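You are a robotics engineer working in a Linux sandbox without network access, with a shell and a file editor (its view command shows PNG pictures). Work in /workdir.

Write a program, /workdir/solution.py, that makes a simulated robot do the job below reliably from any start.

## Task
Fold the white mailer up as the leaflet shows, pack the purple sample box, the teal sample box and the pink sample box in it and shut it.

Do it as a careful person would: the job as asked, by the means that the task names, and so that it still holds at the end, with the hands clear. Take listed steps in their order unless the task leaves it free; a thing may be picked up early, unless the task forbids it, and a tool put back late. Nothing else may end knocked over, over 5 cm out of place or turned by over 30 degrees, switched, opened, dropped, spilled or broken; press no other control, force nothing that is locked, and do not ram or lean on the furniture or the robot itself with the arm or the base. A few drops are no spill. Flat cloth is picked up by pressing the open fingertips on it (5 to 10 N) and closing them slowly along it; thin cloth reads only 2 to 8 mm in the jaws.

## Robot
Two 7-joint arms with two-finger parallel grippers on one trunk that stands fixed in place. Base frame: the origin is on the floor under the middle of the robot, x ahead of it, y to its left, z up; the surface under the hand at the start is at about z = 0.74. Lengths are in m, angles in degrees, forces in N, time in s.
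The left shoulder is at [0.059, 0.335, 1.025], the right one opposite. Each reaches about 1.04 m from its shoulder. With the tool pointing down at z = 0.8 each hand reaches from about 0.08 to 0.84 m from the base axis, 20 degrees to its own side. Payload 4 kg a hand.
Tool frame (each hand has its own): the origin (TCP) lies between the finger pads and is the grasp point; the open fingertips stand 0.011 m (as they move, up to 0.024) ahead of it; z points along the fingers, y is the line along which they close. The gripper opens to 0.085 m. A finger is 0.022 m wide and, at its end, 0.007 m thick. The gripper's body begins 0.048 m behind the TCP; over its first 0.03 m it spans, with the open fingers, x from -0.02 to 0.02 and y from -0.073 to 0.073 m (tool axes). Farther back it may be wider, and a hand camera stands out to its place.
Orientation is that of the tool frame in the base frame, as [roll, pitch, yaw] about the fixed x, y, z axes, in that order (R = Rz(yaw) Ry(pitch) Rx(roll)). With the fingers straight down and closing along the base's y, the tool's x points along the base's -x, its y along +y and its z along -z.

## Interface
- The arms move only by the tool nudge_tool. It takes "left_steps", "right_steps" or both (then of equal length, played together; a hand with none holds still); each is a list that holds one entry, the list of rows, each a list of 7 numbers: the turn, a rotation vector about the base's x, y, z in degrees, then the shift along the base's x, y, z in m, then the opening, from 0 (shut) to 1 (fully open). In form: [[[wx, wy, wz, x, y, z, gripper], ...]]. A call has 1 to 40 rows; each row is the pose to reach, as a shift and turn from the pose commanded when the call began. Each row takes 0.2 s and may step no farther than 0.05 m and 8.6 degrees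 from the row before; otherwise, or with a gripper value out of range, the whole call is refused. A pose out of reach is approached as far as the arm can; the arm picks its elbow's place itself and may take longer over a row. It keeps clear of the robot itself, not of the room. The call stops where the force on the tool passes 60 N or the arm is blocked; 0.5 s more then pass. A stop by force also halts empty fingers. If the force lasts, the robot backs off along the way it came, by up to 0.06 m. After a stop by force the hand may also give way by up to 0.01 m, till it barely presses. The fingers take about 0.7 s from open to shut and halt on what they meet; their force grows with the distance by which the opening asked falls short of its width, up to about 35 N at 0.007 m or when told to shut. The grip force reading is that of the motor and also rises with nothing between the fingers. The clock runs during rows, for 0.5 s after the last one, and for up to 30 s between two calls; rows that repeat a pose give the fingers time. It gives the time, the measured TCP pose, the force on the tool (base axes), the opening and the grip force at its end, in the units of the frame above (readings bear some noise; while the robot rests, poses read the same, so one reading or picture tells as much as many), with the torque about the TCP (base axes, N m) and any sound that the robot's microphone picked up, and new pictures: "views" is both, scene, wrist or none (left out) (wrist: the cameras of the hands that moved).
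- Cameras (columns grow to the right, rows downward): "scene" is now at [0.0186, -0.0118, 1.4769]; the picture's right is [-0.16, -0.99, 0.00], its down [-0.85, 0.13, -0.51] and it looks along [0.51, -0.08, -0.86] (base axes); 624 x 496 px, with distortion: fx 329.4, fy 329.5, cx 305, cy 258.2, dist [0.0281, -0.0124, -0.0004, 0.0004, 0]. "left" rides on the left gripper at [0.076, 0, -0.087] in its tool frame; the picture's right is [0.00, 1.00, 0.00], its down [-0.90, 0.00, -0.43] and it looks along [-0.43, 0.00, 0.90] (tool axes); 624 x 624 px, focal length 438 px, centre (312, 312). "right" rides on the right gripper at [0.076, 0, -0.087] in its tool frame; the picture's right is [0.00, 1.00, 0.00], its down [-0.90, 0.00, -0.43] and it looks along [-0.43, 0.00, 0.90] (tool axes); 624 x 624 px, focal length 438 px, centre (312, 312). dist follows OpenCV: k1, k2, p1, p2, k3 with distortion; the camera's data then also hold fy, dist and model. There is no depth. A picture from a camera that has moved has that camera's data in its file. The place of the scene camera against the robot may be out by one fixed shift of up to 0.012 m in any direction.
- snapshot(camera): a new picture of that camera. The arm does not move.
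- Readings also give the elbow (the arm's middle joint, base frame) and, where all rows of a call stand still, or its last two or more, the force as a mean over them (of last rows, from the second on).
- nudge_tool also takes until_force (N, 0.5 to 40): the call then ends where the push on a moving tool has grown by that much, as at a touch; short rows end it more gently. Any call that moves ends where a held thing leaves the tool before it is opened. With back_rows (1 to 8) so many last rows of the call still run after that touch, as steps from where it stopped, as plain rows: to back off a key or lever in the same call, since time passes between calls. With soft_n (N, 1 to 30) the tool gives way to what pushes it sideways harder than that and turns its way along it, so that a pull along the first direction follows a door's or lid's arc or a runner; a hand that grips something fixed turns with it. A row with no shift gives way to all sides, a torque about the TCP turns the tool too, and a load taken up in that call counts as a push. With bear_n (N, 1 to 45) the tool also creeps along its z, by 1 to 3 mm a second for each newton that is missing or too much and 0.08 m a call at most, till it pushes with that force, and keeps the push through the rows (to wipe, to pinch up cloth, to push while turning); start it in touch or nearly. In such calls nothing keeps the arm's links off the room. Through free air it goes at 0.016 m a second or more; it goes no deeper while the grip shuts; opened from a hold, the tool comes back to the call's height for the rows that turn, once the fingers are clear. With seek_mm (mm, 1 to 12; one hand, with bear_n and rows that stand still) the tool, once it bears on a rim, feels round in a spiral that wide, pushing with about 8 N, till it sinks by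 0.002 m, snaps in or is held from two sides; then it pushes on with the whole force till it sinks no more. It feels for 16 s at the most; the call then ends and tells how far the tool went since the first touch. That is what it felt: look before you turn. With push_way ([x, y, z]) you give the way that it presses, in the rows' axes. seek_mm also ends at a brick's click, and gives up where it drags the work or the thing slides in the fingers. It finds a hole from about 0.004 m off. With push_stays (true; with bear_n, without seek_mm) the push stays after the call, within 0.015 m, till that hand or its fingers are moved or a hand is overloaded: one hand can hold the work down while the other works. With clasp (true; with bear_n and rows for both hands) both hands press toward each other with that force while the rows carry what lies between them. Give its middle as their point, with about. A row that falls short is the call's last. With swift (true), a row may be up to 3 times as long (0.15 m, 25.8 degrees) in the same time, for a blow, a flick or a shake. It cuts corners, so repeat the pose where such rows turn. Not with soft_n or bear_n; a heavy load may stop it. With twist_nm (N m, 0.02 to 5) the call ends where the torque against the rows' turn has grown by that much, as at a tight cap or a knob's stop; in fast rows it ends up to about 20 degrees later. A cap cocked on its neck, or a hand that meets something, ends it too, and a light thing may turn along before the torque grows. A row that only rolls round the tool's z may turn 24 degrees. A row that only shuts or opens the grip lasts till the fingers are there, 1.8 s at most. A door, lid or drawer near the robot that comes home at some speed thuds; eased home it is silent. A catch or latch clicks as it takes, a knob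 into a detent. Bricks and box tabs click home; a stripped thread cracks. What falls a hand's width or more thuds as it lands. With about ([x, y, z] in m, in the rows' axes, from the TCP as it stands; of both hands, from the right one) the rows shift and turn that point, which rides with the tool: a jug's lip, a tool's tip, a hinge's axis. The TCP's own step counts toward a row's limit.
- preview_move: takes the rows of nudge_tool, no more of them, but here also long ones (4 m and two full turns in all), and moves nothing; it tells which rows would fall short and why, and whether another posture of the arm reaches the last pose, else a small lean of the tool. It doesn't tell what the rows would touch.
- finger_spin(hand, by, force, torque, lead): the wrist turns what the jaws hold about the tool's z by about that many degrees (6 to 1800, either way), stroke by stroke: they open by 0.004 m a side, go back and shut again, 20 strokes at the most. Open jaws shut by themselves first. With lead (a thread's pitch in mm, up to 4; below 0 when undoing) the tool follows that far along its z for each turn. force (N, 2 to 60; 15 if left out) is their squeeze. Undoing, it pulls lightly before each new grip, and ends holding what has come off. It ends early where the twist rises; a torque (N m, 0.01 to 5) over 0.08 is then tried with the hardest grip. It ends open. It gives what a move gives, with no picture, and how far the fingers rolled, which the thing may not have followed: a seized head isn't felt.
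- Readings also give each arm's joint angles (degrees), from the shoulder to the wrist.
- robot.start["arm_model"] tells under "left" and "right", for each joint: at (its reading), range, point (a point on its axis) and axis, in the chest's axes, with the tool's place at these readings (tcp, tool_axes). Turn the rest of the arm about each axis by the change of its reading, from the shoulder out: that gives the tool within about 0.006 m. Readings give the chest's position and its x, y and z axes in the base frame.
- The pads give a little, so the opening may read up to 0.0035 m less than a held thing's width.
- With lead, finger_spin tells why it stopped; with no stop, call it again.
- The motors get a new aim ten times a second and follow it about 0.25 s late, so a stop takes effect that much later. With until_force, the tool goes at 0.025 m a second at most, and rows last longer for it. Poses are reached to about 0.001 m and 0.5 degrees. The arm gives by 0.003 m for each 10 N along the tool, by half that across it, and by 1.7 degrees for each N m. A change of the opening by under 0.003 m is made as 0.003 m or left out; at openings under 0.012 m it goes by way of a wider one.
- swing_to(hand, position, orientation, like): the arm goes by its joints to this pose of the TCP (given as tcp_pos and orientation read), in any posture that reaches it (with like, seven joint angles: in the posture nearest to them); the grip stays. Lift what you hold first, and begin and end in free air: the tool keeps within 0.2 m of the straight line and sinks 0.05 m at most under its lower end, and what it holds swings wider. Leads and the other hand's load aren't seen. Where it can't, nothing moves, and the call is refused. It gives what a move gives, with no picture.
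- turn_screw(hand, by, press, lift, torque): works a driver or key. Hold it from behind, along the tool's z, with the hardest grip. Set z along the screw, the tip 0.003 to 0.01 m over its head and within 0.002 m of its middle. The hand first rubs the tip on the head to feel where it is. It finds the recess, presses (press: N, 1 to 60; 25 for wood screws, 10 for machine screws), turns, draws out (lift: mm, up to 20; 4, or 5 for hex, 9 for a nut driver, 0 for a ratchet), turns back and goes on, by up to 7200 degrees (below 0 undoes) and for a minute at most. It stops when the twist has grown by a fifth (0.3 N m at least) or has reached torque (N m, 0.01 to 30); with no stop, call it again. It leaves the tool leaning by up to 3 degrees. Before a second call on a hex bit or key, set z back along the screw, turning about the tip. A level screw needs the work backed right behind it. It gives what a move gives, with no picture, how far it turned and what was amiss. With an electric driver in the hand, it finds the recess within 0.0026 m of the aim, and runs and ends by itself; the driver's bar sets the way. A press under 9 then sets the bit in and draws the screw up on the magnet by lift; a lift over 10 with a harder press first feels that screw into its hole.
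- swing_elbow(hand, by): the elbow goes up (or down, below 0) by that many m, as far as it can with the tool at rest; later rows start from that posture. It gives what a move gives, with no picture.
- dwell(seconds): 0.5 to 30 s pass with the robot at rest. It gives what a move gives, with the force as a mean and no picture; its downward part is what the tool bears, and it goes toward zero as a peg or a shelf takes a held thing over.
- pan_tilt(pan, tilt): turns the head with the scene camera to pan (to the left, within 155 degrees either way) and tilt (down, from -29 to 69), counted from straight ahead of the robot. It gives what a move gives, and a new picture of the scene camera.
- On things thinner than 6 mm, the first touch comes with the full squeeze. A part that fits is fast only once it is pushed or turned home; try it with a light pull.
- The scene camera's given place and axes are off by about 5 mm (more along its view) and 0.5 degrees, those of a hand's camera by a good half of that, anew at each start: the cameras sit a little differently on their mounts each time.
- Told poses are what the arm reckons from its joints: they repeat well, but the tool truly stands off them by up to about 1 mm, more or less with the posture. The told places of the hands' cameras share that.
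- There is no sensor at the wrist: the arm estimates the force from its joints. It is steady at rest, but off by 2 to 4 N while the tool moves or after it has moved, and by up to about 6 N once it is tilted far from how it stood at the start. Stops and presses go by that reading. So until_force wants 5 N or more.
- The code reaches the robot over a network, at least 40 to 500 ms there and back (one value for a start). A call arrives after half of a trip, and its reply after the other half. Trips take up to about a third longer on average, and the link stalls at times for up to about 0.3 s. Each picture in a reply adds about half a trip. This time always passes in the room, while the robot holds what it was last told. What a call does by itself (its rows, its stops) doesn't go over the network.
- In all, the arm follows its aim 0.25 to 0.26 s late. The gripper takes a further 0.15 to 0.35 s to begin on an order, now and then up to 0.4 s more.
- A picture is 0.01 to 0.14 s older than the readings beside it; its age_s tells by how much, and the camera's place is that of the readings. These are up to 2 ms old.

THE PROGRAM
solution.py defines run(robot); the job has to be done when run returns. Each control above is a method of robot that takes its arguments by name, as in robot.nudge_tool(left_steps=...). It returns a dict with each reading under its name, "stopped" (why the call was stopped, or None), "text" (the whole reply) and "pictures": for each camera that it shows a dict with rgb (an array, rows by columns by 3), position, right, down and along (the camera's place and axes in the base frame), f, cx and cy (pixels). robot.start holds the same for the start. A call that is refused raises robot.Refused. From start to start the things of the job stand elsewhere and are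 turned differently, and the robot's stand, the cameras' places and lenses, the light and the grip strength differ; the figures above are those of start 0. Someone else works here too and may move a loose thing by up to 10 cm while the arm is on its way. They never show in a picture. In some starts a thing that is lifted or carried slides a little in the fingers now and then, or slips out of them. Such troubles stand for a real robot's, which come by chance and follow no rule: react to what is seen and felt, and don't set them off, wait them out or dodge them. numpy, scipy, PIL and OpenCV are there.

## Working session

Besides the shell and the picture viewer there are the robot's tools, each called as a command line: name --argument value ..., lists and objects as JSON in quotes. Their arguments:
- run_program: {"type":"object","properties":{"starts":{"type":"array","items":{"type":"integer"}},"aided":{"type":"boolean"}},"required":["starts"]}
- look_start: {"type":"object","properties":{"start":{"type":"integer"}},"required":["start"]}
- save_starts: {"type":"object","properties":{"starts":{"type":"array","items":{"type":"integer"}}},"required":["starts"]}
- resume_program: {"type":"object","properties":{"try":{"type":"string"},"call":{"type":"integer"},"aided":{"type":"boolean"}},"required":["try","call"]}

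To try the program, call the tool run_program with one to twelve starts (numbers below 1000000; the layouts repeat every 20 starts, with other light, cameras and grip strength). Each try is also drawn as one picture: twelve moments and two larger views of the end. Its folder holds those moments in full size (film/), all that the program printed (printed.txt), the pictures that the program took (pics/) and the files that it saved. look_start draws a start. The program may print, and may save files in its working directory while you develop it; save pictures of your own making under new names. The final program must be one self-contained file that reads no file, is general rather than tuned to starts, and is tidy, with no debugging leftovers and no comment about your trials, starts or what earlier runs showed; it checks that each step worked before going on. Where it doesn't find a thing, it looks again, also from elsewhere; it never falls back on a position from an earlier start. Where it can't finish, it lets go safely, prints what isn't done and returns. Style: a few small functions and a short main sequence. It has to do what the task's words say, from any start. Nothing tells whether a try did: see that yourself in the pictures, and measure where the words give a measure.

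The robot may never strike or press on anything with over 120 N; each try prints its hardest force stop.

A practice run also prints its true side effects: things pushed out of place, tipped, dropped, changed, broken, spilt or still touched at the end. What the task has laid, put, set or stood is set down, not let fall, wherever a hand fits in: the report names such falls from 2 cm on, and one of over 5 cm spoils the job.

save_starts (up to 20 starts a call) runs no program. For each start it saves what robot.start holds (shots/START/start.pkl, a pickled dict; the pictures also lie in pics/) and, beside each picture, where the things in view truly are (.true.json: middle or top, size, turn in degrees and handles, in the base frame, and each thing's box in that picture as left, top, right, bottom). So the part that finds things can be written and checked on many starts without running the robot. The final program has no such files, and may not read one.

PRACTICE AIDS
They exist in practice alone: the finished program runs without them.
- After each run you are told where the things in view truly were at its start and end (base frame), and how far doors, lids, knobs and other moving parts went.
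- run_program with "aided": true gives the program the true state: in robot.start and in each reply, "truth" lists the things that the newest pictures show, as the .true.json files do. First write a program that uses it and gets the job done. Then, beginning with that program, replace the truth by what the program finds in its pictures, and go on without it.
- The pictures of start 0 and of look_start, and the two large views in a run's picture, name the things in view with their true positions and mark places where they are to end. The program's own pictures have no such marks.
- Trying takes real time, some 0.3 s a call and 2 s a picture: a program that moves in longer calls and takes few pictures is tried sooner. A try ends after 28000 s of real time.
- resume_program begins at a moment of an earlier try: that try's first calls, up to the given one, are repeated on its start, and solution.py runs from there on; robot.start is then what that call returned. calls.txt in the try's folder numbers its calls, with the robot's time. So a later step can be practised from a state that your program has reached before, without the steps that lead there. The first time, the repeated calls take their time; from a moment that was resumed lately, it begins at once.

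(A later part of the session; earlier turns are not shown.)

```bash
cd /workdir; cat dev/a_model.py dev/b_rig.py
```

```text
"""Fold a roll-end mailer, pack three sample boxes in it and shut it.

Lengths are in mm and angles in degrees. Moves are planned in the mailer's frame: the origin lies on the
table under the middle of its floor, x points to the right, y to the lid and z up.
"""
from contextlib import suppress
from itertools import takewhile
from typing import NamedTuple

import cv2
import numpy as np
from scipy.ndimage import gaussian_filter1d, map_coordinates
from scipy.optimize import least_squares
from scipy.spatial.distance import cdist
from scipy.spatial.transform import Rotation

X, Y, Z = np.eye(3)
TABLE = 740.0
CARD = 3.0
HANDS = {1: 'right', -1: 'left'}


class Failed(Exception):
    """A step could not be done."""


def vec(*values):
    return np.array(values, float)


def rot(axis, degrees):
    return Rotation.from_rotvec(np.asarray(axis, float) * degrees, degrees=True).as_matrix()


def rotvec(matrix):
    return Rotation.from_matrix(matrix).as_rotvec(degrees=True)


def rect(x0, x1, y0, y1):
    return [(x0, y0), (x1, y0), (x1, y1), (x0, y1)]


# ---------------------------------------------------------------- the card

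def cut_panels():
    """Each panel of the blank: its parent, a point of its crease, the way it extends and its outline."""
    ear = [(85, 59), (133, 59), (137.7, 63), (137.7, 102.2), (112, 116.2), (85, 118.2)]
    wing = [(77, 122.3), (90, 124.8), (102, 132), (118, 148.6), (131.3, 169.3), (131.3, 204.3), (77, 223.8)]
    flap = [(72.8, 229.2), (72.8, 267), (69.3, 277.5), (62.5, 284), (52, 286.9)]
    panels = {
        'floor': (None, None, None, rect(-88.2, 88.2, -56.5, 56.5)),
        'front': ('floor', (0, -56.5), (0, -1), rect(-85, 85, -119.7, -56.5)),
        'back': ('floor', (0, 56.5), (0, 1), rect(-85, 85, 56.5, 119.6)),
        'lid': ('back', (0, 119.6), (0, 1), rect(-77, 77, 119.6, 229.2)),
        'tuck': ('lid', (0, 229.2), (0, 1), flap + [(-x, y) for x, y in flap[::-1]]),
    }
    for sign, side in HANDS.items():
        for name, parent, crease, outline in (
                ('front ear', 'front', 85, [(x, -y) for x, y in ear]),
                ('back ear', 'back', 85, ear),
                ('outer', 'floor', 88.2, rect(88.2, 151.3, -58.2, 58.2)),
                ('top', side + ' outer', 151.3, rect(151.3, 158.2, -54, 54)),
                ('inner', side + ' top', 158.2, [(158.2, -54), (219.8, -51), (219.8, 51), (158.2, 54)]),
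                ('wing', 'lid', 77, wing)):
            panels[f'{side} {name}'] = (parent, (sign * crease, 0), (sign, 0), [(sign * x, y) for x, y in outline])
    return panels


PANELS = cut_panels()


def placed(panel, bends):
    """Turn and shift that take a panel from the flat blank to its place with the creases at these bends."""
    parent, crease, way, _ = PANELS[panel]
    if parent is None:
        return np.eye(3), np.zeros(3)
    turn, shift = placed(parent, bends)
    own = rot(np.cross([*way, 0], Z), bends.get(panel, 0))
    pivot = vec(*crease, CARD / 2)
    return turn @ own, shift + turn @ (pivot - own @ pivot)


def spot_on(panel, bends, x, y, z=0):
    turn, shift = placed(panel, bends)
    return turn @ vec(x, y, z) + shift


def within(outline, points):
    """How far points lie inside a convex outline (below 0: outside)."""
    corners = np.array(outline, float)
    normals = (np.roll(corners, -1, 0) - corners) @ [[0, 1], [-1, 0]]
    normals /= np.linalg.norm(normals, axis=1)[:, None]
    normals *= np.sign(np.sum((corners.mean(0) - corners) * normals, 1))[:, None]
    return (points[..., :2] @ normals.T - np.sum(corners * normals, 1)).min(-1)


# ---------------------------------------------------------------- the hand

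def tool(camera, lean=0, toward=0):
    """Fingers down, with the hand's camera at one azimuth and its body leaning toward another."""
    return rot(rot(Z, toward) @ Y, lean) @ rot(Z, camera) @ rot(X, 180)


def leaning(camera, x, y):
    return tool(camera, np.hypot(x, y), np.degrees(np.arctan2(y, x)))


def azimuth(hand):
    """Where the hand's camera points, from -50 to 310 degrees."""
    return (np.degrees(np.arctan2(hand[1, 0], hand[0, 0])) + 50) % 360 - 50


def blend(at, keys):
    """A hand turn between keys of (value, camera azimuth, lean along x, lean along y)."""
    values, *columns = np.array(keys, float).T
    return leaning(*(np.interp(at, values, column) for column in columns))


def tip_ahead(gap):
    """How far the fingertips stand ahead of the TCP at this opening."""
    return np.sqrt(57.1 ** 2 - (gap / 2 - 4.9) ** 2) - 32.6


def finger_points(gap=0):
    """Points on the fingers, in tool axes from the middle between the fingertips."""
    return np.array([(x, side * y, -up) for up in range(0, 48, 2) for x in (-11, 0, 11) for side in (1, -1)
                     for y in (gap / 2, gap / 2 + (7 if up < 7 else 8.7 + 0.475 * up))])


def against(panel, bends, spot, hand, gap=0):
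    """Where the fingertips are when they touch the outside of a panel, over a spot of the flat blank."""
    turn, shift = placed(panel, bends)
    points = finger_points(gap) @ hand.T @ turn + [*spot, 0]
    return turn @ vec(*spot, -points[within(PANELS[panel][3], points) > 0, 2].max()) + shift


def resting(hand, gap=0):
    """Height of the middle between the fingertips when their lowest corner is at height 0."""
    return -(finger_points(gap) @ hand.T)[:, 2].min()


# ---------------------------------------------------------------- the arms

WORK, HOLD = 1, -1
AHEAD = vec(450, 0, -90)  # x, y and yaw of a frame in the middle of the table before the robot
WRIST, WRIST_SPAN = 333, (256, 722)


class Arm:
    """Kinematics of one arm, from the model that the robot gives."""

    def __init__(self, model, chest):
        self.zero = np.array(model['at'])
        self.limits = np.array(model['range'])
        self.points = (np.array(model['point']) + chest) * 1000
        self.axes = np.array(model['axis'])
        self.tcp = (np.array(model['tcp']) + chest) * 1000
        self.hand = np.array(model['tool_axes']).T

    def forward(self, joints):
        turn, shift, points, axes = np.eye(3), np.zeros(3), [], []
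        for point, axis, own in zip(self.points, self.axes, rot(self.axes, (joints - self.zero)[:, None])):
            points.append(turn @ point + shift)
            axes.append(turn @ axis)
            turn, shift = turn @ own, shift + turn @ (point - own @ point)
        return turn @ self.tcp + shift, turn @ self.hand, np.array(points), np.array(axes)

    def eased(self, tip, hand):
        """The hand, tilted about its fingertips no more than it takes to bring the wrist within reach."""
        for _ in range(40):
            out = tip - WRIST * hand[:, 2] - self.points[1]
            span = np.linalg.norm(out)
            excess = span - np.clip(span, *WRIST_SPAN)
            if abs(excess) < 0.5:
                break
            hand = rot(np.cross(hand[:, 2], out / span), np.clip(np.degrees(excess / WRIST), -2, 2)) @ hand
        return hand

    def inverse(self, place, hand, swivel):
        """Joint angles with the elbow up and swung outward by swivel."""
        joints, free = vec(0, 30, -swivel, 85, 15, 70, 0), [0, 1, 3, 4, 5, 6]
        for _ in range(60):
            tcp, turn, points, axes = self.forward(joints)
            error = np.r_[(place - tcp) / 300, np.radians(rotvec(hand @ turn.T))]
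            slope = np.vstack([np.cross(axes, tcp - points).T / 300, axes.T])[:, free]
            step = np.degrees(np.linalg.solve(slope.T @ slope + 1e-3 * np.eye(6), slope.T @ error))
            joints[free] += step / max(1, abs(step).max() / 15)
            if abs(step).max() < 0.05:
                break
        return (joints + 180) % 360 - 180


class Rig:
    """Moves the fingertips in the mailer's frame.

    With side = -1 that frame is mirrored and the hands swap, so that each step is written for the right side
    alone: the hand on that side is WORK and the other one is HOLD.
    """

    def __init__(self, robot):
        self.robot, self.reply, self.side = robot, robot.start, 1
        self.pose, self.bends, self.clicks, self.packed, self.shut = AHEAD, dict.fromkeys(PANELS, 0), 0, set(), False
        self.mounts = {camera: np.zeros(6) for camera in ('scene', *HANDS.values())}
        self.arms = {name: Arm(robot.start['arm_model'][name], robot.start['chest position']) for name in HANDS.values()}
        self.aim = {name: self.reading(name) for name in HANDS.values()}
        self.gap = {name: min(85, self.reply[name + '_finger_gap'] * 1000) for name in HANDS.values()}

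    def name(self, role):
        return HANDS[role * self.side]

    def real(self, panel):
        """The true name of a panel of the mirrored mailer."""
        first, _, rest = panel.partition(' ')
        return f'{self.name(WORK if first == "right" else HOLD)} {rest}' if rest else panel

    def bend(self, panel):
        return self.bends[self.real(panel)]

    def opening(self, role):
        return self.reply[self.name(role) + '_finger_gap'] * 1000

    def reading(self, name):
        return (np.array(self.reply[name + '_tcp_pos']) * 1000,
                Rotation.from_euler('xyz', self.reply[name + '_orientation'], degrees=True).as_matrix())

    def frame(self):
        return rot(Z, self.pose[2]) * [self.side, 1, 1], vec(*self.pose[:2], TABLE)

    def to_base(self, role, tip, hand, gap):
        turn, origin = self.frame()
        tip = origin + turn @ tip
        hand = self.arms[self.name(role)].eased(tip, turn @ hand * [1, self.side, 1])
        return tip - hand[:, 2] * tip_ahead(gap), hand

    def from_base(self, place, hand, gap):
        turn, origin = self.frame()
        return turn.T @ (place + hand[:, 2] * tip_ahead(gap) - origin), turn.T @ hand * [1, self.side, 1]

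    def at(self, role):
        """The fingertips' place, the hand's turn and the opening that were last asked for."""
        name = self.name(role)
        return (*self.from_base(*self.aim[name], self.gap[name]), self.gap[name])

    def tip(self, role):
        name = self.name(role)
        return self.from_base(*self.reading(name), self.gap[name])[0]

    def force(self, role):
        return self.frame()[0].T @ self.reply[self.name(role) + '_wrist_force']

    def rows(self, role, points, step):
        """Cut a path into rows. A point is a place, or a tuple of place, hand turn and perhaps opening."""
        rows, last = [self.aim[self.name(role)]], self.at(role)
        for point in points:
            point = point if isinstance(point, tuple) else (point,)
            point = (np.array(point[0], float), *point[1:], *last[len(point):])
            shift, turn, opening = point[0] - last[0], rotvec(point[1] @ last[1].T), point[2] - last[2]
            count = int(max(np.linalg.norm(shift) / step, np.linalg.norm(turn) / 8, abs(opening) / 25) * 0.999) + 1
            for share in np.arange(1, count + 1) / count:
                gap = last[2] + share * opening
                place, hand = self.to_base(role, last[0] + share * shift, rot(turn, share) @ last[1], gap)
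                back, unturn = rows[-1][0] - place, rotvec(rows[-1][1] @ hand.T)
                parts = int(max(np.linalg.norm(back) / 49, np.linalg.norm(unturn) / 8.4)) + 1
                rows += [(place + back * left, rot(unturn, left) @ hand, gap) for left in np.arange(parts)[::-1] / parts]
            last = point
        return rows[1:]

    def go(self, role, points, step=40):
        """Move a hand along a path, by at most step a row."""
        name, rows = self.name(role), self.rows(role, points, step)
        while rows:
            place, hand = self.aim[name]
            batch = list(takewhile(lambda row: np.linalg.norm(rotvec(row[1] @ hand.T)) < 165, rows[:40]))
            steps = [np.r_[rotvec(row[1] @ hand.T), (row[0] - place) / 1000, row[2] / 85].tolist() for row in batch]
            *self.aim[name], self.gap[name] = batch[-1]
            other = self.at(-role)
            self.note(self.robot.nudge_tool(**{name + '_steps': [steps]}))
            why, rows = self.reply['stopped'], rows[len(batch):]
            if why and 'left the tool' not in why:
                raise Failed(why)
            if why:
                rows = batch[np.argmin([np.linalg.norm(row[0] - self.aim[name][0]) for row in batch]):] + rows
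                if np.linalg.norm(other[0] - self.at(-role)[0]) > 1:
                    self.go(-role, [other])
            rows = self.rows(role, [(*self.from_base(*row), row[2]) for row in rows], 49)

    def swing(self, role, tip, hand):
        """Take a hand to a pose in free air by its joints."""
        name = self.name(role)
        place, hand = self.to_base(role, vec(*tip), hand, self.gap[name])
        self.note(self.robot.swing_to(
            hand=name, position=(place / 1000).tolist(), like=self.arms[name].inverse(place, hand, 25).tolist(),
            orientation=Rotation.from_matrix(hand).as_euler('xyz', degrees=True).tolist()))
        self.aim[name] = self.reading(name)

    def wait(self, seconds):
        self.note(self.robot.dwell(seconds=seconds))

    def picture(self, camera):
        data = self.robot.snapshot(camera=camera)['pictures'][camera]
        return Picture(data, self.mounts[camera], self.gap.get(camera, 0) > 80)

    def note(self, reply):
        self.reply = reply
        if 'now the measured one' in reply['text']:
            self.aim = {name: self.reading(name) for name in self.aim}
        self.clicks += reply['text'].count('click')
```

```bash
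cd /workdir; cat dev/v_sight.py dev/w_samples.py
```

```text
# ---------------------------------------------------------------- seeing the mailer

TABLE_TINT = (0.145, -0.01)  # how much greener and browner than white card the table is
WORTH = (-0.4, 1)  # what a line costs that should be seen, and what it earns if it is


class Picture:
    """A camera's picture as maps of what each pixel looks like, NaN where the fingers hide the view."""

    def __init__(self, data, mount, open_fingers=False):
        self.data, self.mount = data, mount
        self.eye = np.array(data['position']) * 1000
        self.axes = np.array([data['right'], data['down'], data['along']])
        rgb = cv2.GaussianBlur(np.float32(data['rgb']), (0, 0), 0.8) + 4
        tint = np.log(rgb) @ np.float32([[-0.5, 1], [1, 0], [-0.5, -1]])
        table = (tint[..., 0] > 0.1) & (abs(tint[..., 1]) < 0.3) & (rgb[..., 1] > 40)
        if not table.any():
            raise Failed('the table is not in view')
        green, brown = np.median(tint[table], 0) - TABLE_TINT
        rgb = rgb * np.exp([-brown / 2, -green, brown / 2]) / np.median(rgb[table][:, 1])
        if open_fingers:
            rows, columns = np.indices(table.shape)
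            rgb[(rows > 370) & (abs(columns - data['cx']) > np.interp(rows, [440, 560], [130, 190])) | (rows > 590)] = np.nan
        self.light = rgb[..., 1]
        self.green, self.brown = tint[..., 0] - green + 0 * self.light, tint[..., 1] - brown + 0 * self.light
        self.white = rgb.min(2) - 2 * np.ptp(rgb, axis=2)

    def local(self, points, mount=None):
        """Points of the base frame in the camera's axes, corrected for how the camera sits on its mount."""
        mount = self.mount if mount is None else mount
        return ((points - self.eye) @ self.axes.T - mount[:3]) @ rot(mount[3:], 1)

    def pixels(self, points):
        points, lens = self.local(points), self.data
        flat = points[..., :2] / np.maximum(points[..., 2:], 1)
        square = np.minimum(np.sum(flat ** 2, -1, keepdims=True), 2)
        k1, k2 = lens.get('dist', (0, 0))[:2]
        return flat * (1 + square * (k1 + k2 * square)) * (lens['f'], lens.get('fy', lens['f'])) + (lens['cx'] - 0.5, lens['cy'] - 0.5)

    def read(self, points, *layers):
        where = np.moveaxis(self.pixels(points), -1, 0)[::-1]
        return [map_coordinates(layer, where, order=1, cval=np.nan) for layer in layers]


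def edge_points():
    """Points along the panels' outlines: panel number, place, outward way and whether the card is cut there."""
    points = []
    for number, (*_, outline) in enumerate(PANELS.values()):
        corners = np.array(outline, float)
        for start, way in zip(corners, np.roll(corners, -1, 0) - corners):
            count = max(1, int(np.linalg.norm(way) / 6))
            out = vec(way[1], -way[0]) / np.linalg.norm(way)
            out *= np.sign(out @ (start - corners.mean(0)))
            for spot in start + way * (np.arange(count)[:, None] + 0.5) / count:
                notch, tab = np.hypot(*(spot - (0, -119))) < 13, abs(spot[0]) > 219 and 17 < abs(spot[1]) < 43
                if not notch and not tab:
                    cut = all(within(other[3], spot + 0.3 * out) < 0 for other in PANELS.values())
                    points.append((number, (*spot, CARD / 2), (*out, 0), cut))
    return [np.array(column) for column in zip(*points)]


EDGE_PANEL, EDGE_SPOT, EDGE_OUT, EDGE_CUT = edge_points()


def frames(pose, bends):
    """Turns and shifts that take each panel from the flat blank into the base frame."""
    turn = rot(Z, pose[2])
    turns, shifts = zip(*(placed(panel, bends) for panel in PANELS))
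    return turn @ np.array(turns), np.array(shifts) @ turn.T + vec(*pose[:2], TABLE)


def carried(turns, panels, vectors):
    return np.einsum('nij,nj->ni', turns[panels], vectors)


def first_hit(turns, shifts, eye, points):
    """The share of the way from the eye to each point at which the line of sight first meets the card."""
    first = np.full(len(points), np.inf)
    for (*_, outline), turn, shift in zip(PANELS.values(), turns, shifts):
        start, way = (eye - shift) @ turn, (points - eye) @ turn
        share = (CARD / 2 - start[2]) / (way[:, 2] + 1e-9)
        first = np.where((within(outline, start + share[:, None] * way) > 0) & (share > 0), np.minimum(first, share), first)
    return first


def lines_in_view(picture, turns, shifts):
    """What the camera should see of the mailer: brown strips where it is cut, and the rims of its white faces.

    Each of the two comes as panel numbers, spots of the flat blank, places and the ways across the line.
    """
    place = carried(turns, EDGE_PANEL, EDGE_SPOT) + shifts[EDGE_PANEL]
    out, face = carried(turns, EDGE_PANEL, EDGE_OUT), turns[EDGE_PANEL, :, 2]
    sight = place - picture.eye
    across = np.cross(np.cross(out, face), sight)
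    across *= (np.sign(np.sum(across * out, 1)) / np.linalg.norm(across, axis=1))[:, None]
    hits = first_hit(turns, shifts, picture.eye, np.vstack([place + off * across for off in (0, 2, 4.5)])).reshape(3, -1)
    seen, slant = hits[0] > 0.999, np.sum(across * face, 1)
    strip = EDGE_CUT & (np.sum(out * sight, 1) < 0)
    rim = np.where(EDGE_CUT[:, None], -np.sign(np.sum(face * sight, 1))[:, None] * face, across) * CARD / 2
    strips = seen & strip & (abs(slant) > 0.4)
    rims = seen & np.isinf(hits[1:]).all(0) & (abs(slant) < np.where(strip, 0.6, 0.97))
    spot = EDGE_SPOT + carried(turns.transpose(0, 2, 1), EDGE_PANEL, rim)
    return ((EDGE_PANEL[strips], EDGE_SPOT[strips], place[strips], across[strips]),
            (EDGE_PANEL[rims], spot[rims], (place + rim)[rims], across[rims]))


def support(picture, strips, rims, slack, move=lambda points: points):
    """How well the picture bears out each point of these lines, from 1 (shown) down to -1 (bare table there)."""
    ways = np.array([-1, -0.3, 0, 0.3, 1])[:, None, None] * (slack + 2)
    brown, = picture.read(move(strips[2] + ways * strips[3]), picture.brown)
    ridge = brown[..., 1:4, :].max(-2) - brown[..., [0, 4], :].mean(-2)
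    white, green = picture.read(move(rims[2] + np.array([-1, 1])[:, None, None] * slack * rims[3]), picture.white, picture.green)
    step = np.clip((white[..., 0, :] - white[..., 1, :]) / 0.3, 0, 1) - np.clip(green[..., 0, :] / 0.05 - 1.2, 0, 1)
    return np.concatenate([np.clip(ridge / 0.2, 0, 1), step], -1)


def evidence(pictures, pose, bends):
    """How much line the pictures should show, and how much of it they bear out. Lines that coincide count once."""
    turns, shifts = frames(pose, bends)
    total = np.zeros(2)
    for picture in pictures:
        lines = lines_in_view(picture, turns, shifts)
        pixels = picture.pixels(np.vstack([line[2] for line in lines]))
        shares = 1 / np.maximum(0, 1 - cdist(pixels, pixels) / 9).sum(1)
        values = support(picture, *lines, 2.5)
        total += shares[~np.isnan(values)].sum(), np.nansum(shares * values)
    return total


def clarity(pictures, pose, bends):
    """The share of the mailer's lines that the pictures bear out."""
    due, shown = evidence(pictures, pose, bends)
    return shown / (due + 10)


def search_pose(pictures, pose, bends, reach, swing, step):
    """The best pose on a grid round this one."""
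    slides = np.mgrid[-reach:reach + 1:step, -reach:reach + 1:step, :1].reshape(3, -1).T
    origin, yaws = vec(*pose[:2], 0), np.arange(-swing, swing + 0.1, step / 2.5)
    scores = np.zeros((len(yaws), len(slides)))
    for picture in pictures:
        lines = [[column[::int(step) // 2] for column in line] for line in lines_in_view(picture, *frames(pose, bends))]
        for score, yaw in zip(scores, yaws):
            def move(points):
                return (points - origin) @ rot(Z, yaw).T + origin + slides[:, None, None]
            score += np.nansum(support(picture, *lines, 0.9 * step, move), -1)
    row, column = np.unravel_index(scores.argmax(), scores.shape)
    return pose + vec(*slides[column, :2], yaws[row])


def search_bend(pictures, pose, bends, panel):
    """The bend of one crease that the pictures bear out best; in doubt it stays as it is."""
    def score(bend):
        return evidence(pictures, pose, {**bends, panel: bend}) @ WORTH - abs(bend - bends[panel]) / 25
    step = 1.5 if panel in ('back', 'lid') else 3
    return max(np.arange(bends[panel] % step - step, 125, step), key=score)


def matches(picture, lines, reach):
    """Find the lines in the picture. Each match is a spot of the card and a plane through the camera that it lies in."""
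    offsets = np.arange(-reach - 4, reach + 4.1, 0.5)
    for (panels, spots, places, across), layer, order, least in zip(lines, (picture.brown, picture.white), (2, 1), (0.004, 0.02)):
        along = np.cross(across, places - picture.eye)
        along *= 2 / np.linalg.norm(along, axis=1)[:, None]
        probes = places + offsets[:, None, None] * across + np.arange(-1, 2)[:, None, None, None] * along
        response = -gaussian_filter1d(picture.read(probes, layer)[0].mean(0), order + 1, 0, order)
        best = np.argmax(np.nan_to_num(response * np.exp(-(offsets[:, None] / reach) ** 2 / 2))[8:-8], 0) + 8
        before, peak, after = (response[best + shift, np.arange(len(best))] for shift in (-1, 0, 1))
        found = (peak > least) & (before + after < 2 * peak)
        shift = offsets[best] + np.clip(0.25 * (before - after) / (before + after - 2 * peak - 1e-9), -1, 1)
        target = (places + shift[:, None] * across)[found]
        normals = np.cross(picture.local(target), picture.local(target + along[found]))
        yield panels[found], spots[found], normals / np.linalg.norm(normals, axis=1)[:, None]


def latched(bends):
    """The bends that are held fast by side walls that are rolled in."""
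    sides = [side for side in HANDS.values() if bends[side + ' outer'] > 84 and bends[side + ' top'] + bends[side + ' inner'] > 165]
    wall = {'front ear': 89.5, 'back ear': 89.5, 'outer': 89.6, 'top': 93, 'inner': 86.5}
    ends = {'front': 89.5, 'back': 89.5} if len(sides) == 2 else {}
    return {**ends, **{f'{side} {name}': bend for side in sides for name, bend in wall.items()}}


def refine(pictures, pose, bends, mounts=(), reaches=(6, 4, 3, 2, 2)):
    """Fit the pose and the bends to the pictures, or with mounts given, the pose and those cameras' mounts."""
    bends = {**bends, **latched(bends)}
    free = [] if mounts else [panel for panel in PANELS if panel not in ('floor', *latched(bends))]
    values = prior = np.r_[pose, [bends[panel] for panel in free], np.ravel(mounts)]
    weights = np.r_[np.zeros(3), np.full(len(free), 0.3), np.tile([1.5, 1.5, 1.5, 25, 25, 25], len(mounts))]
    def state(values):
        for mount, value in zip(mounts, values[3:].reshape(-1, 6) if mounts else ()):
            mount[:] = value
        return values[:3], {**bends, **dict(zip(free, values[3:]))}
    def misfits(values):
        turns, shifts = frames(*state(values))
        off = np.concatenate([np.sum(picture.local(carried(turns, panels, spots) + shifts[panels]) * normals, 1)
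                              for picture, panels, spots, normals in found])
        return np.r_[weights * (values - prior), np.arcsinh(off / (reach / 3)) * reach / 3]
    for reach in reaches:
        found = [(picture, *match) for picture in pictures
                 for match in matches(picture, lines_in_view(picture, *frames(*state(values))), reach)]
        values = least_squares(misfits, values, max_nfev=4).x
    return state(values)


def track(pictures, pose, bends, expected, reach):
    """The mailer's pose and bends after a step that may or may not have worked."""
    def settle(pose, bends):
        for panel in PANELS:
            if panel in expected:
                bends = {**bends, panel: search_bend(pictures, pose, bends, panel)}
        return refine(pictures, pose, bends)
    guesses = [{**bends, **expected}] + [bends] * bool(expected)
    fits = [settle(search_pose(pictures, pose, guess, reach, 8 + reach / 10, 4 + reach / 40), guess) for guess in guesses]
    return settle(*max(fits, key=lambda fit: evidence(pictures, *fit) @ WORTH))


def flush(pictures, pose):
    """Whether each camera sees the dark slit along the far side of the lid, which a lid that stands up would hide."""
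    turn, origin = rot(Z, pose[2]), vec(*pose[:2], TABLE)
    def slit(picture):
        far = -np.sign((picture.eye - origin) @ turn[:, 0])
        probes = np.array([[(far * x, y, 64) for y in range(-42, -20, 3)] for x in np.arange(72, 84.1, 0.5)])
        light = picture.read(probes @ turn.T + origin, picture.light)[0].mean(1)
        return light.min() < 0.8 * min(light[:light.argmin() + 1].max(), light[light.argmin():].max())
    return all(map(slit, pictures))


# ---------------------------------------------------------------- seeing the samples

class Sample(NamedTuple):
    size: tuple    # along the tray's x and y
    frame: tuple   # of the field inside the line that is printed on its top
    tint: complex  # how green + how brown * j
    target: tuple  # its place in the tray
    ahead: float   # how far in front of its middle it is gripped
    lean: float    # of the hand, to the front
    inward: float  # how far it is tilted as it is set down, to keep the outer finger off the wall


SAMPLES = {
    'purple': Sample((45, 70), (30.7, 53.3), -0.48 - 0.25j, (-39, 16), 0, 15, 20),
    'teal': Sample((50, 50), (34, 37.4), 0.37 - 0.8j, (33, 26), 5, 15, 12),
    'pink': Sample((60, 40), (46, 27.3), -0.25 + 0.22j, (22, -24), 10, -4, 10),
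}
THICK = 17
COMPASS = rot(Z, np.arange(0, 360, 10)[:, None])[:, :2, 0].T


def patches(picture, sample, whole):
    """Outlines of the patches that have a sample's colour: whole ones, or as parted by the printed line."""
    share = (picture.green + 1j * picture.brown) / sample.tint
    mask = np.uint8((share.real > 0.45) & (abs(share.imag) < 0.4 * share.real))
    for change in (cv2.MORPH_CLOSE, cv2.MORPH_OPEN) if whole else ():
        mask = cv2.morphologyEx(mask, change, np.ones((5, 5), np.uint8))
    outlines = cv2.findContours(mask, cv2.RETR_LIST, cv2.CHAIN_APPROX_SIMPLE)[0]
    return [outline[:, 0] for outline in outlines if cv2.contourArea(outline, True) < -400]


def fit_shape(picture, outline, points, turn, origin, firmness):
    """Misfit, place and yaw of a shape that fills an outline and stands on the plane of this frame, or near it."""
    lens, eye = picture.data, (picture.eye - origin) @ turn
    sight = vec(*(outline.mean(0) - (lens['cx'], lens['cy'])) / lens['f'], 1) @ picture.axes @ turn
    depth = (THICK - eye[2]) / min(sight[2], -0.1)
    extent = (outline @ COMPASS).max(0) + 0.5
    def misfits(values):
        pixels = picture.pixels((points @ (rot([*values[3:5], 0], 1) @ rot(Z, values[5])).T + values[:3]) @ turn.T + origin)
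        over = (extent - (pixels @ COMPASS).max(0)) * depth / lens['f']
        return np.r_[np.maximum(over, np.arcsinh(over)), values[2:5] * firmness]
    fits = [least_squares(misfits, [*(eye + depth * sight)[:2], 0, 0, 0, yaw], max_nfev=12) for yaw in (0, 45, 90, 135)]
    best = min(fits, key=lambda fit: fit.cost)
    return np.sqrt(np.mean(best.fun ** 2)), best.x[:3], best.x[5]


def sightings(pictures, sample, turn, origin, held=False):
    """Places and yaws at which a sample may be, the likeliest first.

    One that lies is known by its outline; one that is held by its print, as the fingers take on its colour.
    """
    layers = [(sample.frame, THICK)] if held else [(sample.size, THICK), (sample.size, 9), (vec(*sample.size) - 2.4, 0)]
    points = np.array([(x * size[0] / 2, y * size[1] / 2, z) for size, z in layers for x in (-1, 1) for y in (-1, 1)])
    fits = [fit_shape(picture, outline, points, turn, origin, vec(0.05, 0.3, 0.1) if held else 10)
            for picture in pictures for outline in patches(picture, sample, not held)]
    return [fit[1:] for fit in sorted(fits, key=lambda fit: fit[0]) if fit[0] < (0.8 if held else 2)]
```

```bash
cd /workdir; cat dev/c_steps.py
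```

```text
# ---------------------------------------------------------------- moves that the steps share

def park(g, role, hand=tool(90)):
    """Take a hand up and out to its side, and give the arm a fresh posture for its next step."""
    if g.opening(role) > g.at(role)[2] + 1.5 and g.at(role)[2] < 80:
        g.go(role, [(*g.at(role)[:2], min(85, g.opening(role) + 20))])
    tip = g.at(role)[0]
    home = vec(role * 240, -10, 230)
    rise = [[*tip[:2], max(tip[2] + 20, 100)]] if tip[2] < 150 else []
    g.go(role, rise + [(home, tool(np.clip(azimuth(g.at(role)[1]), 20, 200)), 0)])
    g.swing(role, home, hand)


def ready(g, hand, holder):
    for role in sorted((WORK, HOLD), key=lambda role: -g.at(role)[0][2]):
        park(g, role, hand if role == WORK else holder)


def bear(g, role, force):
    """Lean on the card till the hand feels about this force (NaN: any along that axis)."""
    for _ in range(5):
        missing = np.nan_to_num(force - g.force(role))
        if abs(missing).max() > 3:
            g.go(role, [g.at(role)[0] - np.clip(missing / (2, 2, 2.2), -8, 8)], step=5)


def pin(g, x, y, hand, gap, force):
    """Press the card down on the table with the holding hand, braced against the push that is to come."""
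    down = vec(x, y, CARD + resting(hand, gap))
    g.go(HOLD, [(down + 110 * Z, hand, gap), down + 7 * Z])
    g.go(HOLD, [down - force[2] / 3 * Z], step=6)
    bear(g, HOLD, force)


def raise_hands(g):
    for role in (WORK, HOLD):
        tip = g.at(role)[0]
        g.go(role, [[*tip[:2], max(tip[2], 290)]])
    for role in (WORK, HOLD):
        g.swing(role, [role * 300, -10, 300], tool(90))


def both_views(g, x, y, hand):
    """Pictures of both hands' cameras from high up: the right hand is posed as given, the left as its mirror image."""
    hands = {WORK: hand, HOLD: hand * [[-1], [1], [1]] * [1, -1, 1]}
    ready(g, hands[WORK], hands[HOLD])
    for role in hands:
        g.go(role, [([role * 240, -10, 300], hands[role], 85), [role * x, y, 300]])
    return [g.picture(g.name(role)) for role in hands]


def side_views(g, y=-70):
    return both_views(g, 150, y, leaning(20, 14, -12))


# ---------------------------------------------------------------- looking

def sight_blank(g):
    """Roughly where the flat blank lies, by the camera on the head."""
    for turn in (None, (0, 60), (30, 55), (-30, 55)):
        if turn:
            g.note(g.robot.pan_tilt(pan=turn[0], tilt=turn[1]))
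        pictures = [g.picture('scene')]
        pose = search_pose(pictures, AHEAD, g.bends, 322, 56, 14)
        pose = search_pose(pictures, pose, g.bends, 16, 6, 4)
        if clarity(pictures, pose, g.bends) > 0.4:
            return pose
    raise Failed('the flat mailer is not in sight')


def survey(g):
    """Find the blank, and learn from views of it from opposite sides how the hands' cameras sit."""
    for _ in range(3):
        raise_hands(g)
        g.pose, pictures = sight_blank(g), []
        for role in (WORK, HOLD):
            for camera in (90 - 60 * role, 90 + 120 * role):
                g.swing(role, [role * 240, -10, 300], tool(camera))
                g.go(role, [(vec(0, 50, 300) + 20 * tool(camera)[:, 0], tool(camera), 85)])
                pictures.append(g.picture(g.name(role)))
                g.go(role, [[role * 240, -10, 300]])
            park(g, role)
        pictures += side_views(g)
        g.pose, _ = refine(pictures, search_pose(pictures, g.pose, g.bends, 36, 7.2, 6), g.bends,
                           [g.mounts[name] for name in HANDS.values()], (10, 8, 6, 4, 3, 2, 2))
        if clarity(pictures, g.pose, g.bends) > 0.8:
            return
    raise Failed('the hand cameras do not show the flat mailer clearly')


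def look(g, expected):
    """See where the mailer is, how its creases are bent and which samples it holds."""
    for y, reach in ((-70, 28), (-70, 120), (-110, 120), (-20, 200)):
        pictures = side_views(g, y)
        pose, bends = track(pictures, g.pose, g.bends, expected, reach)
        if clarity(pictures, pose, bends) > 0.5:
            break
        expected = {**{panel: g.bends[panel] for panel in list(PANELS)[1:]}, **expected}
    else:
        raise Failed('the mailer is not in sight')
    g.pose, g.bends = pose, bends
    g.shut = bends['lid'] > 78 and flush(pictures, pose)
    turn, origin = g.frame()
    g.packed = {name for name, sample in SAMPLES.items() for place, _ in sightings(pictures, sample, turn, origin + CARD * Z)
                if abs(place[0]) < 75 and abs(place[1]) < 50}


def until(g, done, step, *details, **expected):
    """Repeat a step till a look at the mailer shows that it has worked; expected are the bends that it should leave."""
    what = ' '.join((step.__name__.replace('_', ' '), *details))
    for _ in range(5):
        if done():
            return
        try:
            step(g, *details)
        except Failed as why:
            print(f'{what} was cut short: {why}')
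        look(g, {g.real(panel.replace('_', ' ')): bend for panel, bend in expected.items()})
    if not done():
        raise Failed(f'{what} did not work')


# ---------------------------------------------------------------- folding

def pry(g, panel, edge, hand):
    """Take a flat panel up to 60 degrees with the side of the shut fingers.

    A hard push on its edge lifts it by friction and cracks the crease. It springs back half of the way, and the
    fingers then get under it.
    """
    def beside(bend, off):
        return spot_on(panel, {panel: bend}, *edge) + vec(*PANELS[panel][2], 0) * (11 + off)
    g.go(WORK, [beside(0, 7) + 80 * Z, beside(0, 7) + 8 * Z])
    if g.bend(panel) < 18:
        g.go(WORK, [beside(0, 7), beside(0, -12)], step=5)
        g.go(WORK, [beside(bend, np.interp(bend, [15, 40], [-12, -9])) for bend in range(3, 64, 3)])
        g.go(WORK, [beside(63, 42), beside(0, 10) + 3 * Z])
    g.go(WORK, [beside(bend, 0) - 17 * Z for bend in range(20, 61, 4)], step=8)


def raise_front(g):
    hand, holder = tool(90), tool(0, 40, 180)
    ready(g, hand, holder)
    pin(g, -12, 64, holder, 85, (0, 5, 42))
    pry(g, 'front', (30, -119), hand)
    arc = [against('front', {'front': bend}, (30, -104), hand) for bend in range(65, 114, 8)]
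    g.go(WORK, arc + arc[:0:-1] + [[30, -100, 90]])


def push_front(g):
    """Bend the front wall so far over that it springs back to just short of upright."""
    hand = tool(90)
    hold_side(g, hand)
    arc = [against('front', {'front': bend}, (0, -106), hand) for bend in np.linspace(g.bend('front') - 12, 150, 16)]
    g.go(WORK, [arc[0] + vec(0, -10, 90), arc[0] - 5 * Y] + arc)
    for _ in range(2):
        g.go(WORK, [g.at(WORK)[0] + arc[-1] - g.tip(WORK)])
    g.wait(4)
    g.go(WORK, arc[:3:-2] + [[0, -90, 100]])


def lift_back(g):
    """Swing the back wall and the lid up by friction on the side edge of the tuck flap."""
    hand, holder = tool(0, 8, 270), tool(285)
    def beside(bend, off):
        return spot_on('tuck', {'back': bend}, 85 + off, 243) + Z * (resting(hand) - np.interp(bend, [0, 8, 70], [2.5, 1, 5]))
    ready(g, hand, holder)
    pin(g, -15, -15, holder, 85, (-4, 0, 42))
    g.go(WORK, [beside(0, 7) + 80 * Z, beside(0, 7) + 8 * Z])
    g.go(WORK, [beside(0, 7), beside(0, -12)], step=4)
    g.go(WORK, [beside(bend, -12) for bend in [*np.arange(0.5, 8.1, 0.5), *range(9, 20, 2), *range(20, 91, 3)]])
    g.wait(2)
    g.go(WORK, [beside(bend, -12) for bend in range(85, 54, -5)] + [beside(55, 50), [200, 100, 160]])


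def hold_side(g, hand=tool(0)):
    holder = tool(180, 10, 180)
    ready(g, hand, holder)
    pin(g, -186, 8, holder, 70, (0, 0, 22))


def push_back(g, end=144, seconds=5):
    """Reach behind the tuck flap and swing the back wall forward with it."""
    def behind(bend):
        hand = blend(bend, [(45, 10, 45, 3), (100, 20, 12, 14)])
        return against('tuck', {'back': bend}, (50, 245), hand), hand
    start = round(g.bend('back')) - 14
    hold_side(g)
    tip, hand = behind(start)
    g.go(WORK, [(tip + vec(130, 0, 40), hand), tip + 80 * X] + [behind(bend) for bend in np.linspace(start, end, 19)])
    g.wait(seconds)
    g.go(WORK, [behind(bend) for bend in np.linspace(end, 62, 11)] + [behind(62)[0] + 130 * X])


def right_back(g):
    push_back(g, 98, 1)


EAR_STROKES = (  # the ear, the bend below which it needs the stroke, and keys of x, y, camera azimuth, lean x, lean y
    ('right back ear', 36, [(122, 98, 15, 38, 6), (127, 80, 15, 36, 7), (130, 63, 15, 36, 11),
                            (128, 48, 15, 36, 14), (123, 37, 15, 38, 15), (115, 27, 15, 38, 17), (106, 20, 15, 39, 18)]),
    ('right back ear', 76, [(160, 27, 175, 3, -14), (137, 25, 175, 4, -14), (122, 14, 175, 4, -13), (109, 11, 175, 3, -12),
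                            (88, 13, 170, 2, -12), (77, 15, 165, 1, -13), (66, 19, 160, 0, -15), (54, 26, 155, 0, -18)]),
    ('right front ear', 76, [(150, -118, 190, 6, 15), (126, -105, 190, 12, 17), (133, -67, 185, 14, 15), (129, -47, 185, 14, 13),
                             (120, -33, 185, 14, 11), (98, -19, 195, 10, 6), (76, -18, 210, 8, 4), (56, -28, 225, 6, 3)]),
)
EARS = ('right back ear', 'right front ear')


def fold_ears(g):
    """Sweep both ears of a side far into the tray, low down so that their walls don't give way instead."""
    hold_side(g)
    for ear, needed, keys in EAR_STROKES:
        if g.bend(ear) < needed:
            hands = [leaning(*key[2:]) for key in keys]
            path = [(vec(*key[:2], CARD + 4 + resting(hand)), hand) for key, hand in zip(keys, hands)]
            park(g, WORK, tool(keys[0][2]))
            g.go(WORK, [(path[0][0] - 130 * hands[0][:, 2], hands[0]), path[0][0] - 25 * hands[0][:, 2]])
            g.go(WORK, path, step=7)
            g.wait(4)
            g.go(WORK, path[-2:-4:-1] + [path[-3][0] - 80 * hands[-3][:, 2], [190, 0, 110]])


def hold_floor(g):
    holder = tool(180, 10, 180)
    ready(g, tool(0), holder)
    pin(g, -45, -10, holder, 0, (-6, 0, 42))


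def raise_side(g):
    hold_floor(g)
    pry(g, 'right inner', (220, -12), tool(0))
    arc = [against('right inner', {'right outer': bend, 'right top': 10, 'right inner': 52}, (203, -12), tool(0))
           for bend in range(2, 95, 4)]
    g.go(WORK, arc)
    g.wait(3)
    g.go(WORK, arc[:7:-2] + [[190, -12, 110]])


def on_inner_wall(outer, top, inner, x):
    return spot_on('right inner', {'right outer': outer, 'right top': top, 'right inner': inner}, x, -12)


def on_ridge(top):
    return on_inner_wall(90, top, min(45, 90 - top), 170) + vec(10 - top / 30, 0, -3 - top / 7)


def reach_ridge(g):
    """Push the side wall upright close to its ridge, and bear lightly on that."""
    def behind(outer):
        hand = blend(outer, [(45, 0, 20, 0), (90, 0, 20 * hooked, 0)])
        spot = on_inner_wall(outer, 0, 0, 146) if hooked else on_inner_wall(outer, 6, 34, 170)
        return spot + 11 * hand[:, 0], hand
    hooked = g.bend('right top') + g.bend('right inner') > 60
    tip, hand = behind(36)
    g.go(WORK, [(tip + vec(35, 0, 30), hand)] + [behind(outer) for outer in (*range(36, 87, 6), 90)])
    if hooked:
        g.go(WORK, [[99, -12, 63], [95, -12, 66.5], [85, -12, 70], [84, -12, 67], ([83, -12, 66], tool(0))], step=3)
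    else:
        g.go(WORK, [on_ridge(top) for top in (10, 20, 28)], step=3)


def hold_back(g):
    """Hold the back wall just short of upright by its far ear: down till that meets the floor, and a little back.

    Leaning out, the wall would lift its other ear against the ridge; leaning in, it would be under the ridge itself.
    """
    def on_ear(bend):
        return spot_on('left back ear', {'back': bend, 'left back ear': 88}, -126, 92, CARD / 2), tool(270, bend - start, 270)
    start = g.bend('back')
    tip, hand = on_ear(start)
    ready(g, tool(0), hand)
    g.go(HOLD, [(tip + vec(-10, -15, 110), hand, 32), tip + 35 * Z])
    g.go(HOLD, [tip, (tip, hand, 0)], step=8)
    if not 0.5 < g.opening(HOLD) < 6:
        raise Failed('the ear is not between the fingers')
    g.go(HOLD, [on_ear(bend) for bend in np.linspace(start, 91, 6)])
    bear(g, HOLD, (np.nan, np.nan, 17))
    tip, hand = on_ear(87.5)
    tip[2] += g.tip(HOLD)[2] - on_ear(92)[0][2]
    g.go(HOLD, [(tip - 2 * Z, hand)])
    g.go(HOLD, [g.at(HOLD)[0] + tip - g.tip(HOLD)])


def flatten_ridge(g):
    g.go(WORK, [on_ridge(top) for top in range(40, 91, 10)], step=3)
    bear(g, WORK, (np.nan, np.nan, 38))
    g.wait(4)
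    g.go(WORK, [[82, -12, 70], [110, -12, 95], [140, -12, 125]], step=15)


def rolling(outer, inner, slack=0):
    """One finger rides on the inner wall and the other one backs the outer wall, with the walls at these slopes."""
    hand = blend(inner, [(114, 90, 15, -5), (165, 90, 22, -10), (205, 90, 14, -12), (230, 90, 7, -15), (250, 90, 0, -17)])
    across = hand[:, 1] * np.sign(hand[0, 1])
    top = np.interp(inner - outer, [75, 145, 180], [45, 82, 68])
    finger = on_inner_wall(outer, top, inner - outer - top, 199) + vec(0, -8, 11 * hand[2, 0])
    gap = min(80, (spot_on('right outer', {'right outer': outer}, 151, finger[1]) - finger) @ across + slack)
    return finger + across * gap / 2, hand, gap


def roll_over(g):
    """Stand the outer wall up before the inner one dips, or that would drag the ears along."""
    tip, hand, gap = rolling(42, 114, 40)
    g.go(WORK, [(tip + vec(15, 0, 40), hand, gap), tip + 5 * X, rolling(50, 140, 35), rolling(55, 160, 25), rolling(58, 170, 8)], step=12)
    g.go(WORK, [rolling(outer, np.interp(outer, [58, 90], [170, 180])) for outer in range(58, 91, 4)])
    g.go(WORK, [rolling(90, inner) for inner in range(183, 226, 3)])
    g.go(WORK, [rolling(90, inner) for inner in range(228, 271, 3)])


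def pinch_wall(g):
    """Pinch the double wall till its tabs have slid along the floor to their slots."""
    tip, hand, _ = rolling(90, 270)
    if g.opening(WORK) > 58:
        raise Failed('the side wall is stuck between the fingers')
    for _ in range(4):
        g.go(WORK, [(tip, hand, 0)])
        shut = g.opening(WORK)
        g.go(WORK, [(tip, hand, 16)])
        if shut < 11.5:
            break
    g.go(WORK, [(tip, hand, 45)])
    g.go(WORK, [tip + 60 * Z], step=20)


def seat_tabs(g):
    g.go(WORK, [([82, -10, 85], tool(60, 5, 270), 0), [82, -10, 70]])
    g.go(WORK, [[82, -10, 52]], step=4)
    g.go(WORK, [[82, -10, 100]])


def roll_side(g):
    g.clicks = 0
    if g.bend('right outer') < 80:
        (hold_back if g.bend('left outer') < 80 else hold_floor)(g)
        reach_ridge(g)
        flatten_ridge(g)
        roll_over(g)
    else:
        hold_floor(g)
        tip, hand, _ = rolling(90, 270)
        g.go(WORK, [(tip + 70 * Z, hand, 55), tip + 12 * Z])
    pinch_wall(g)
    seat_tabs(g)


def nearer_side(g, x, y):
    """The side whose hand has the shorter way to this spot on its own side of the mailer."""
    def way(side):
        return np.linalg.norm(g.pose[:2] + rot(Z, g.pose[2])[:2, :2] @ (side * x, y) - g.arms[HANDS[side]].points[1, :2])
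    return min(HANDS, key=way)


def fold_tray(g):
    g.side = -nearer_side(g, 40, -120)
    until(g, lambda: g.bend('front') > 40, raise_front, front=53)
    until(g, lambda: g.bend('front') > 84, push_front, front=87)
    g.side = near = nearer_side(g, 250, 245)
    until(g, lambda: g.bend('back') > 25, lift_back, back=38)
    until(g, lambda: g.bend('back') > 64, push_back, back=77)
    for g.side in (-near, near):
        until(g, lambda: min(map(g.bend, EARS)) > 76, fold_ears, right_back_ear=88, right_front_ear=88, back=60, front=81)
    until(g, lambda: g.bend('back') > 72, right_back, back=77)
    for g.side in (1, -1):
        until(g, lambda: g.bend('right outer') > 40, raise_side, right_outer=50, right_inner=29)
        g.clicks = 0
        until(g, lambda: g.clicks and g.bend('right outer') > 84, roll_side, right_outer=90, right_top=93, right_inner=86,
              front=89, back=88, right_front_ear=90, right_back_ear=90)
```

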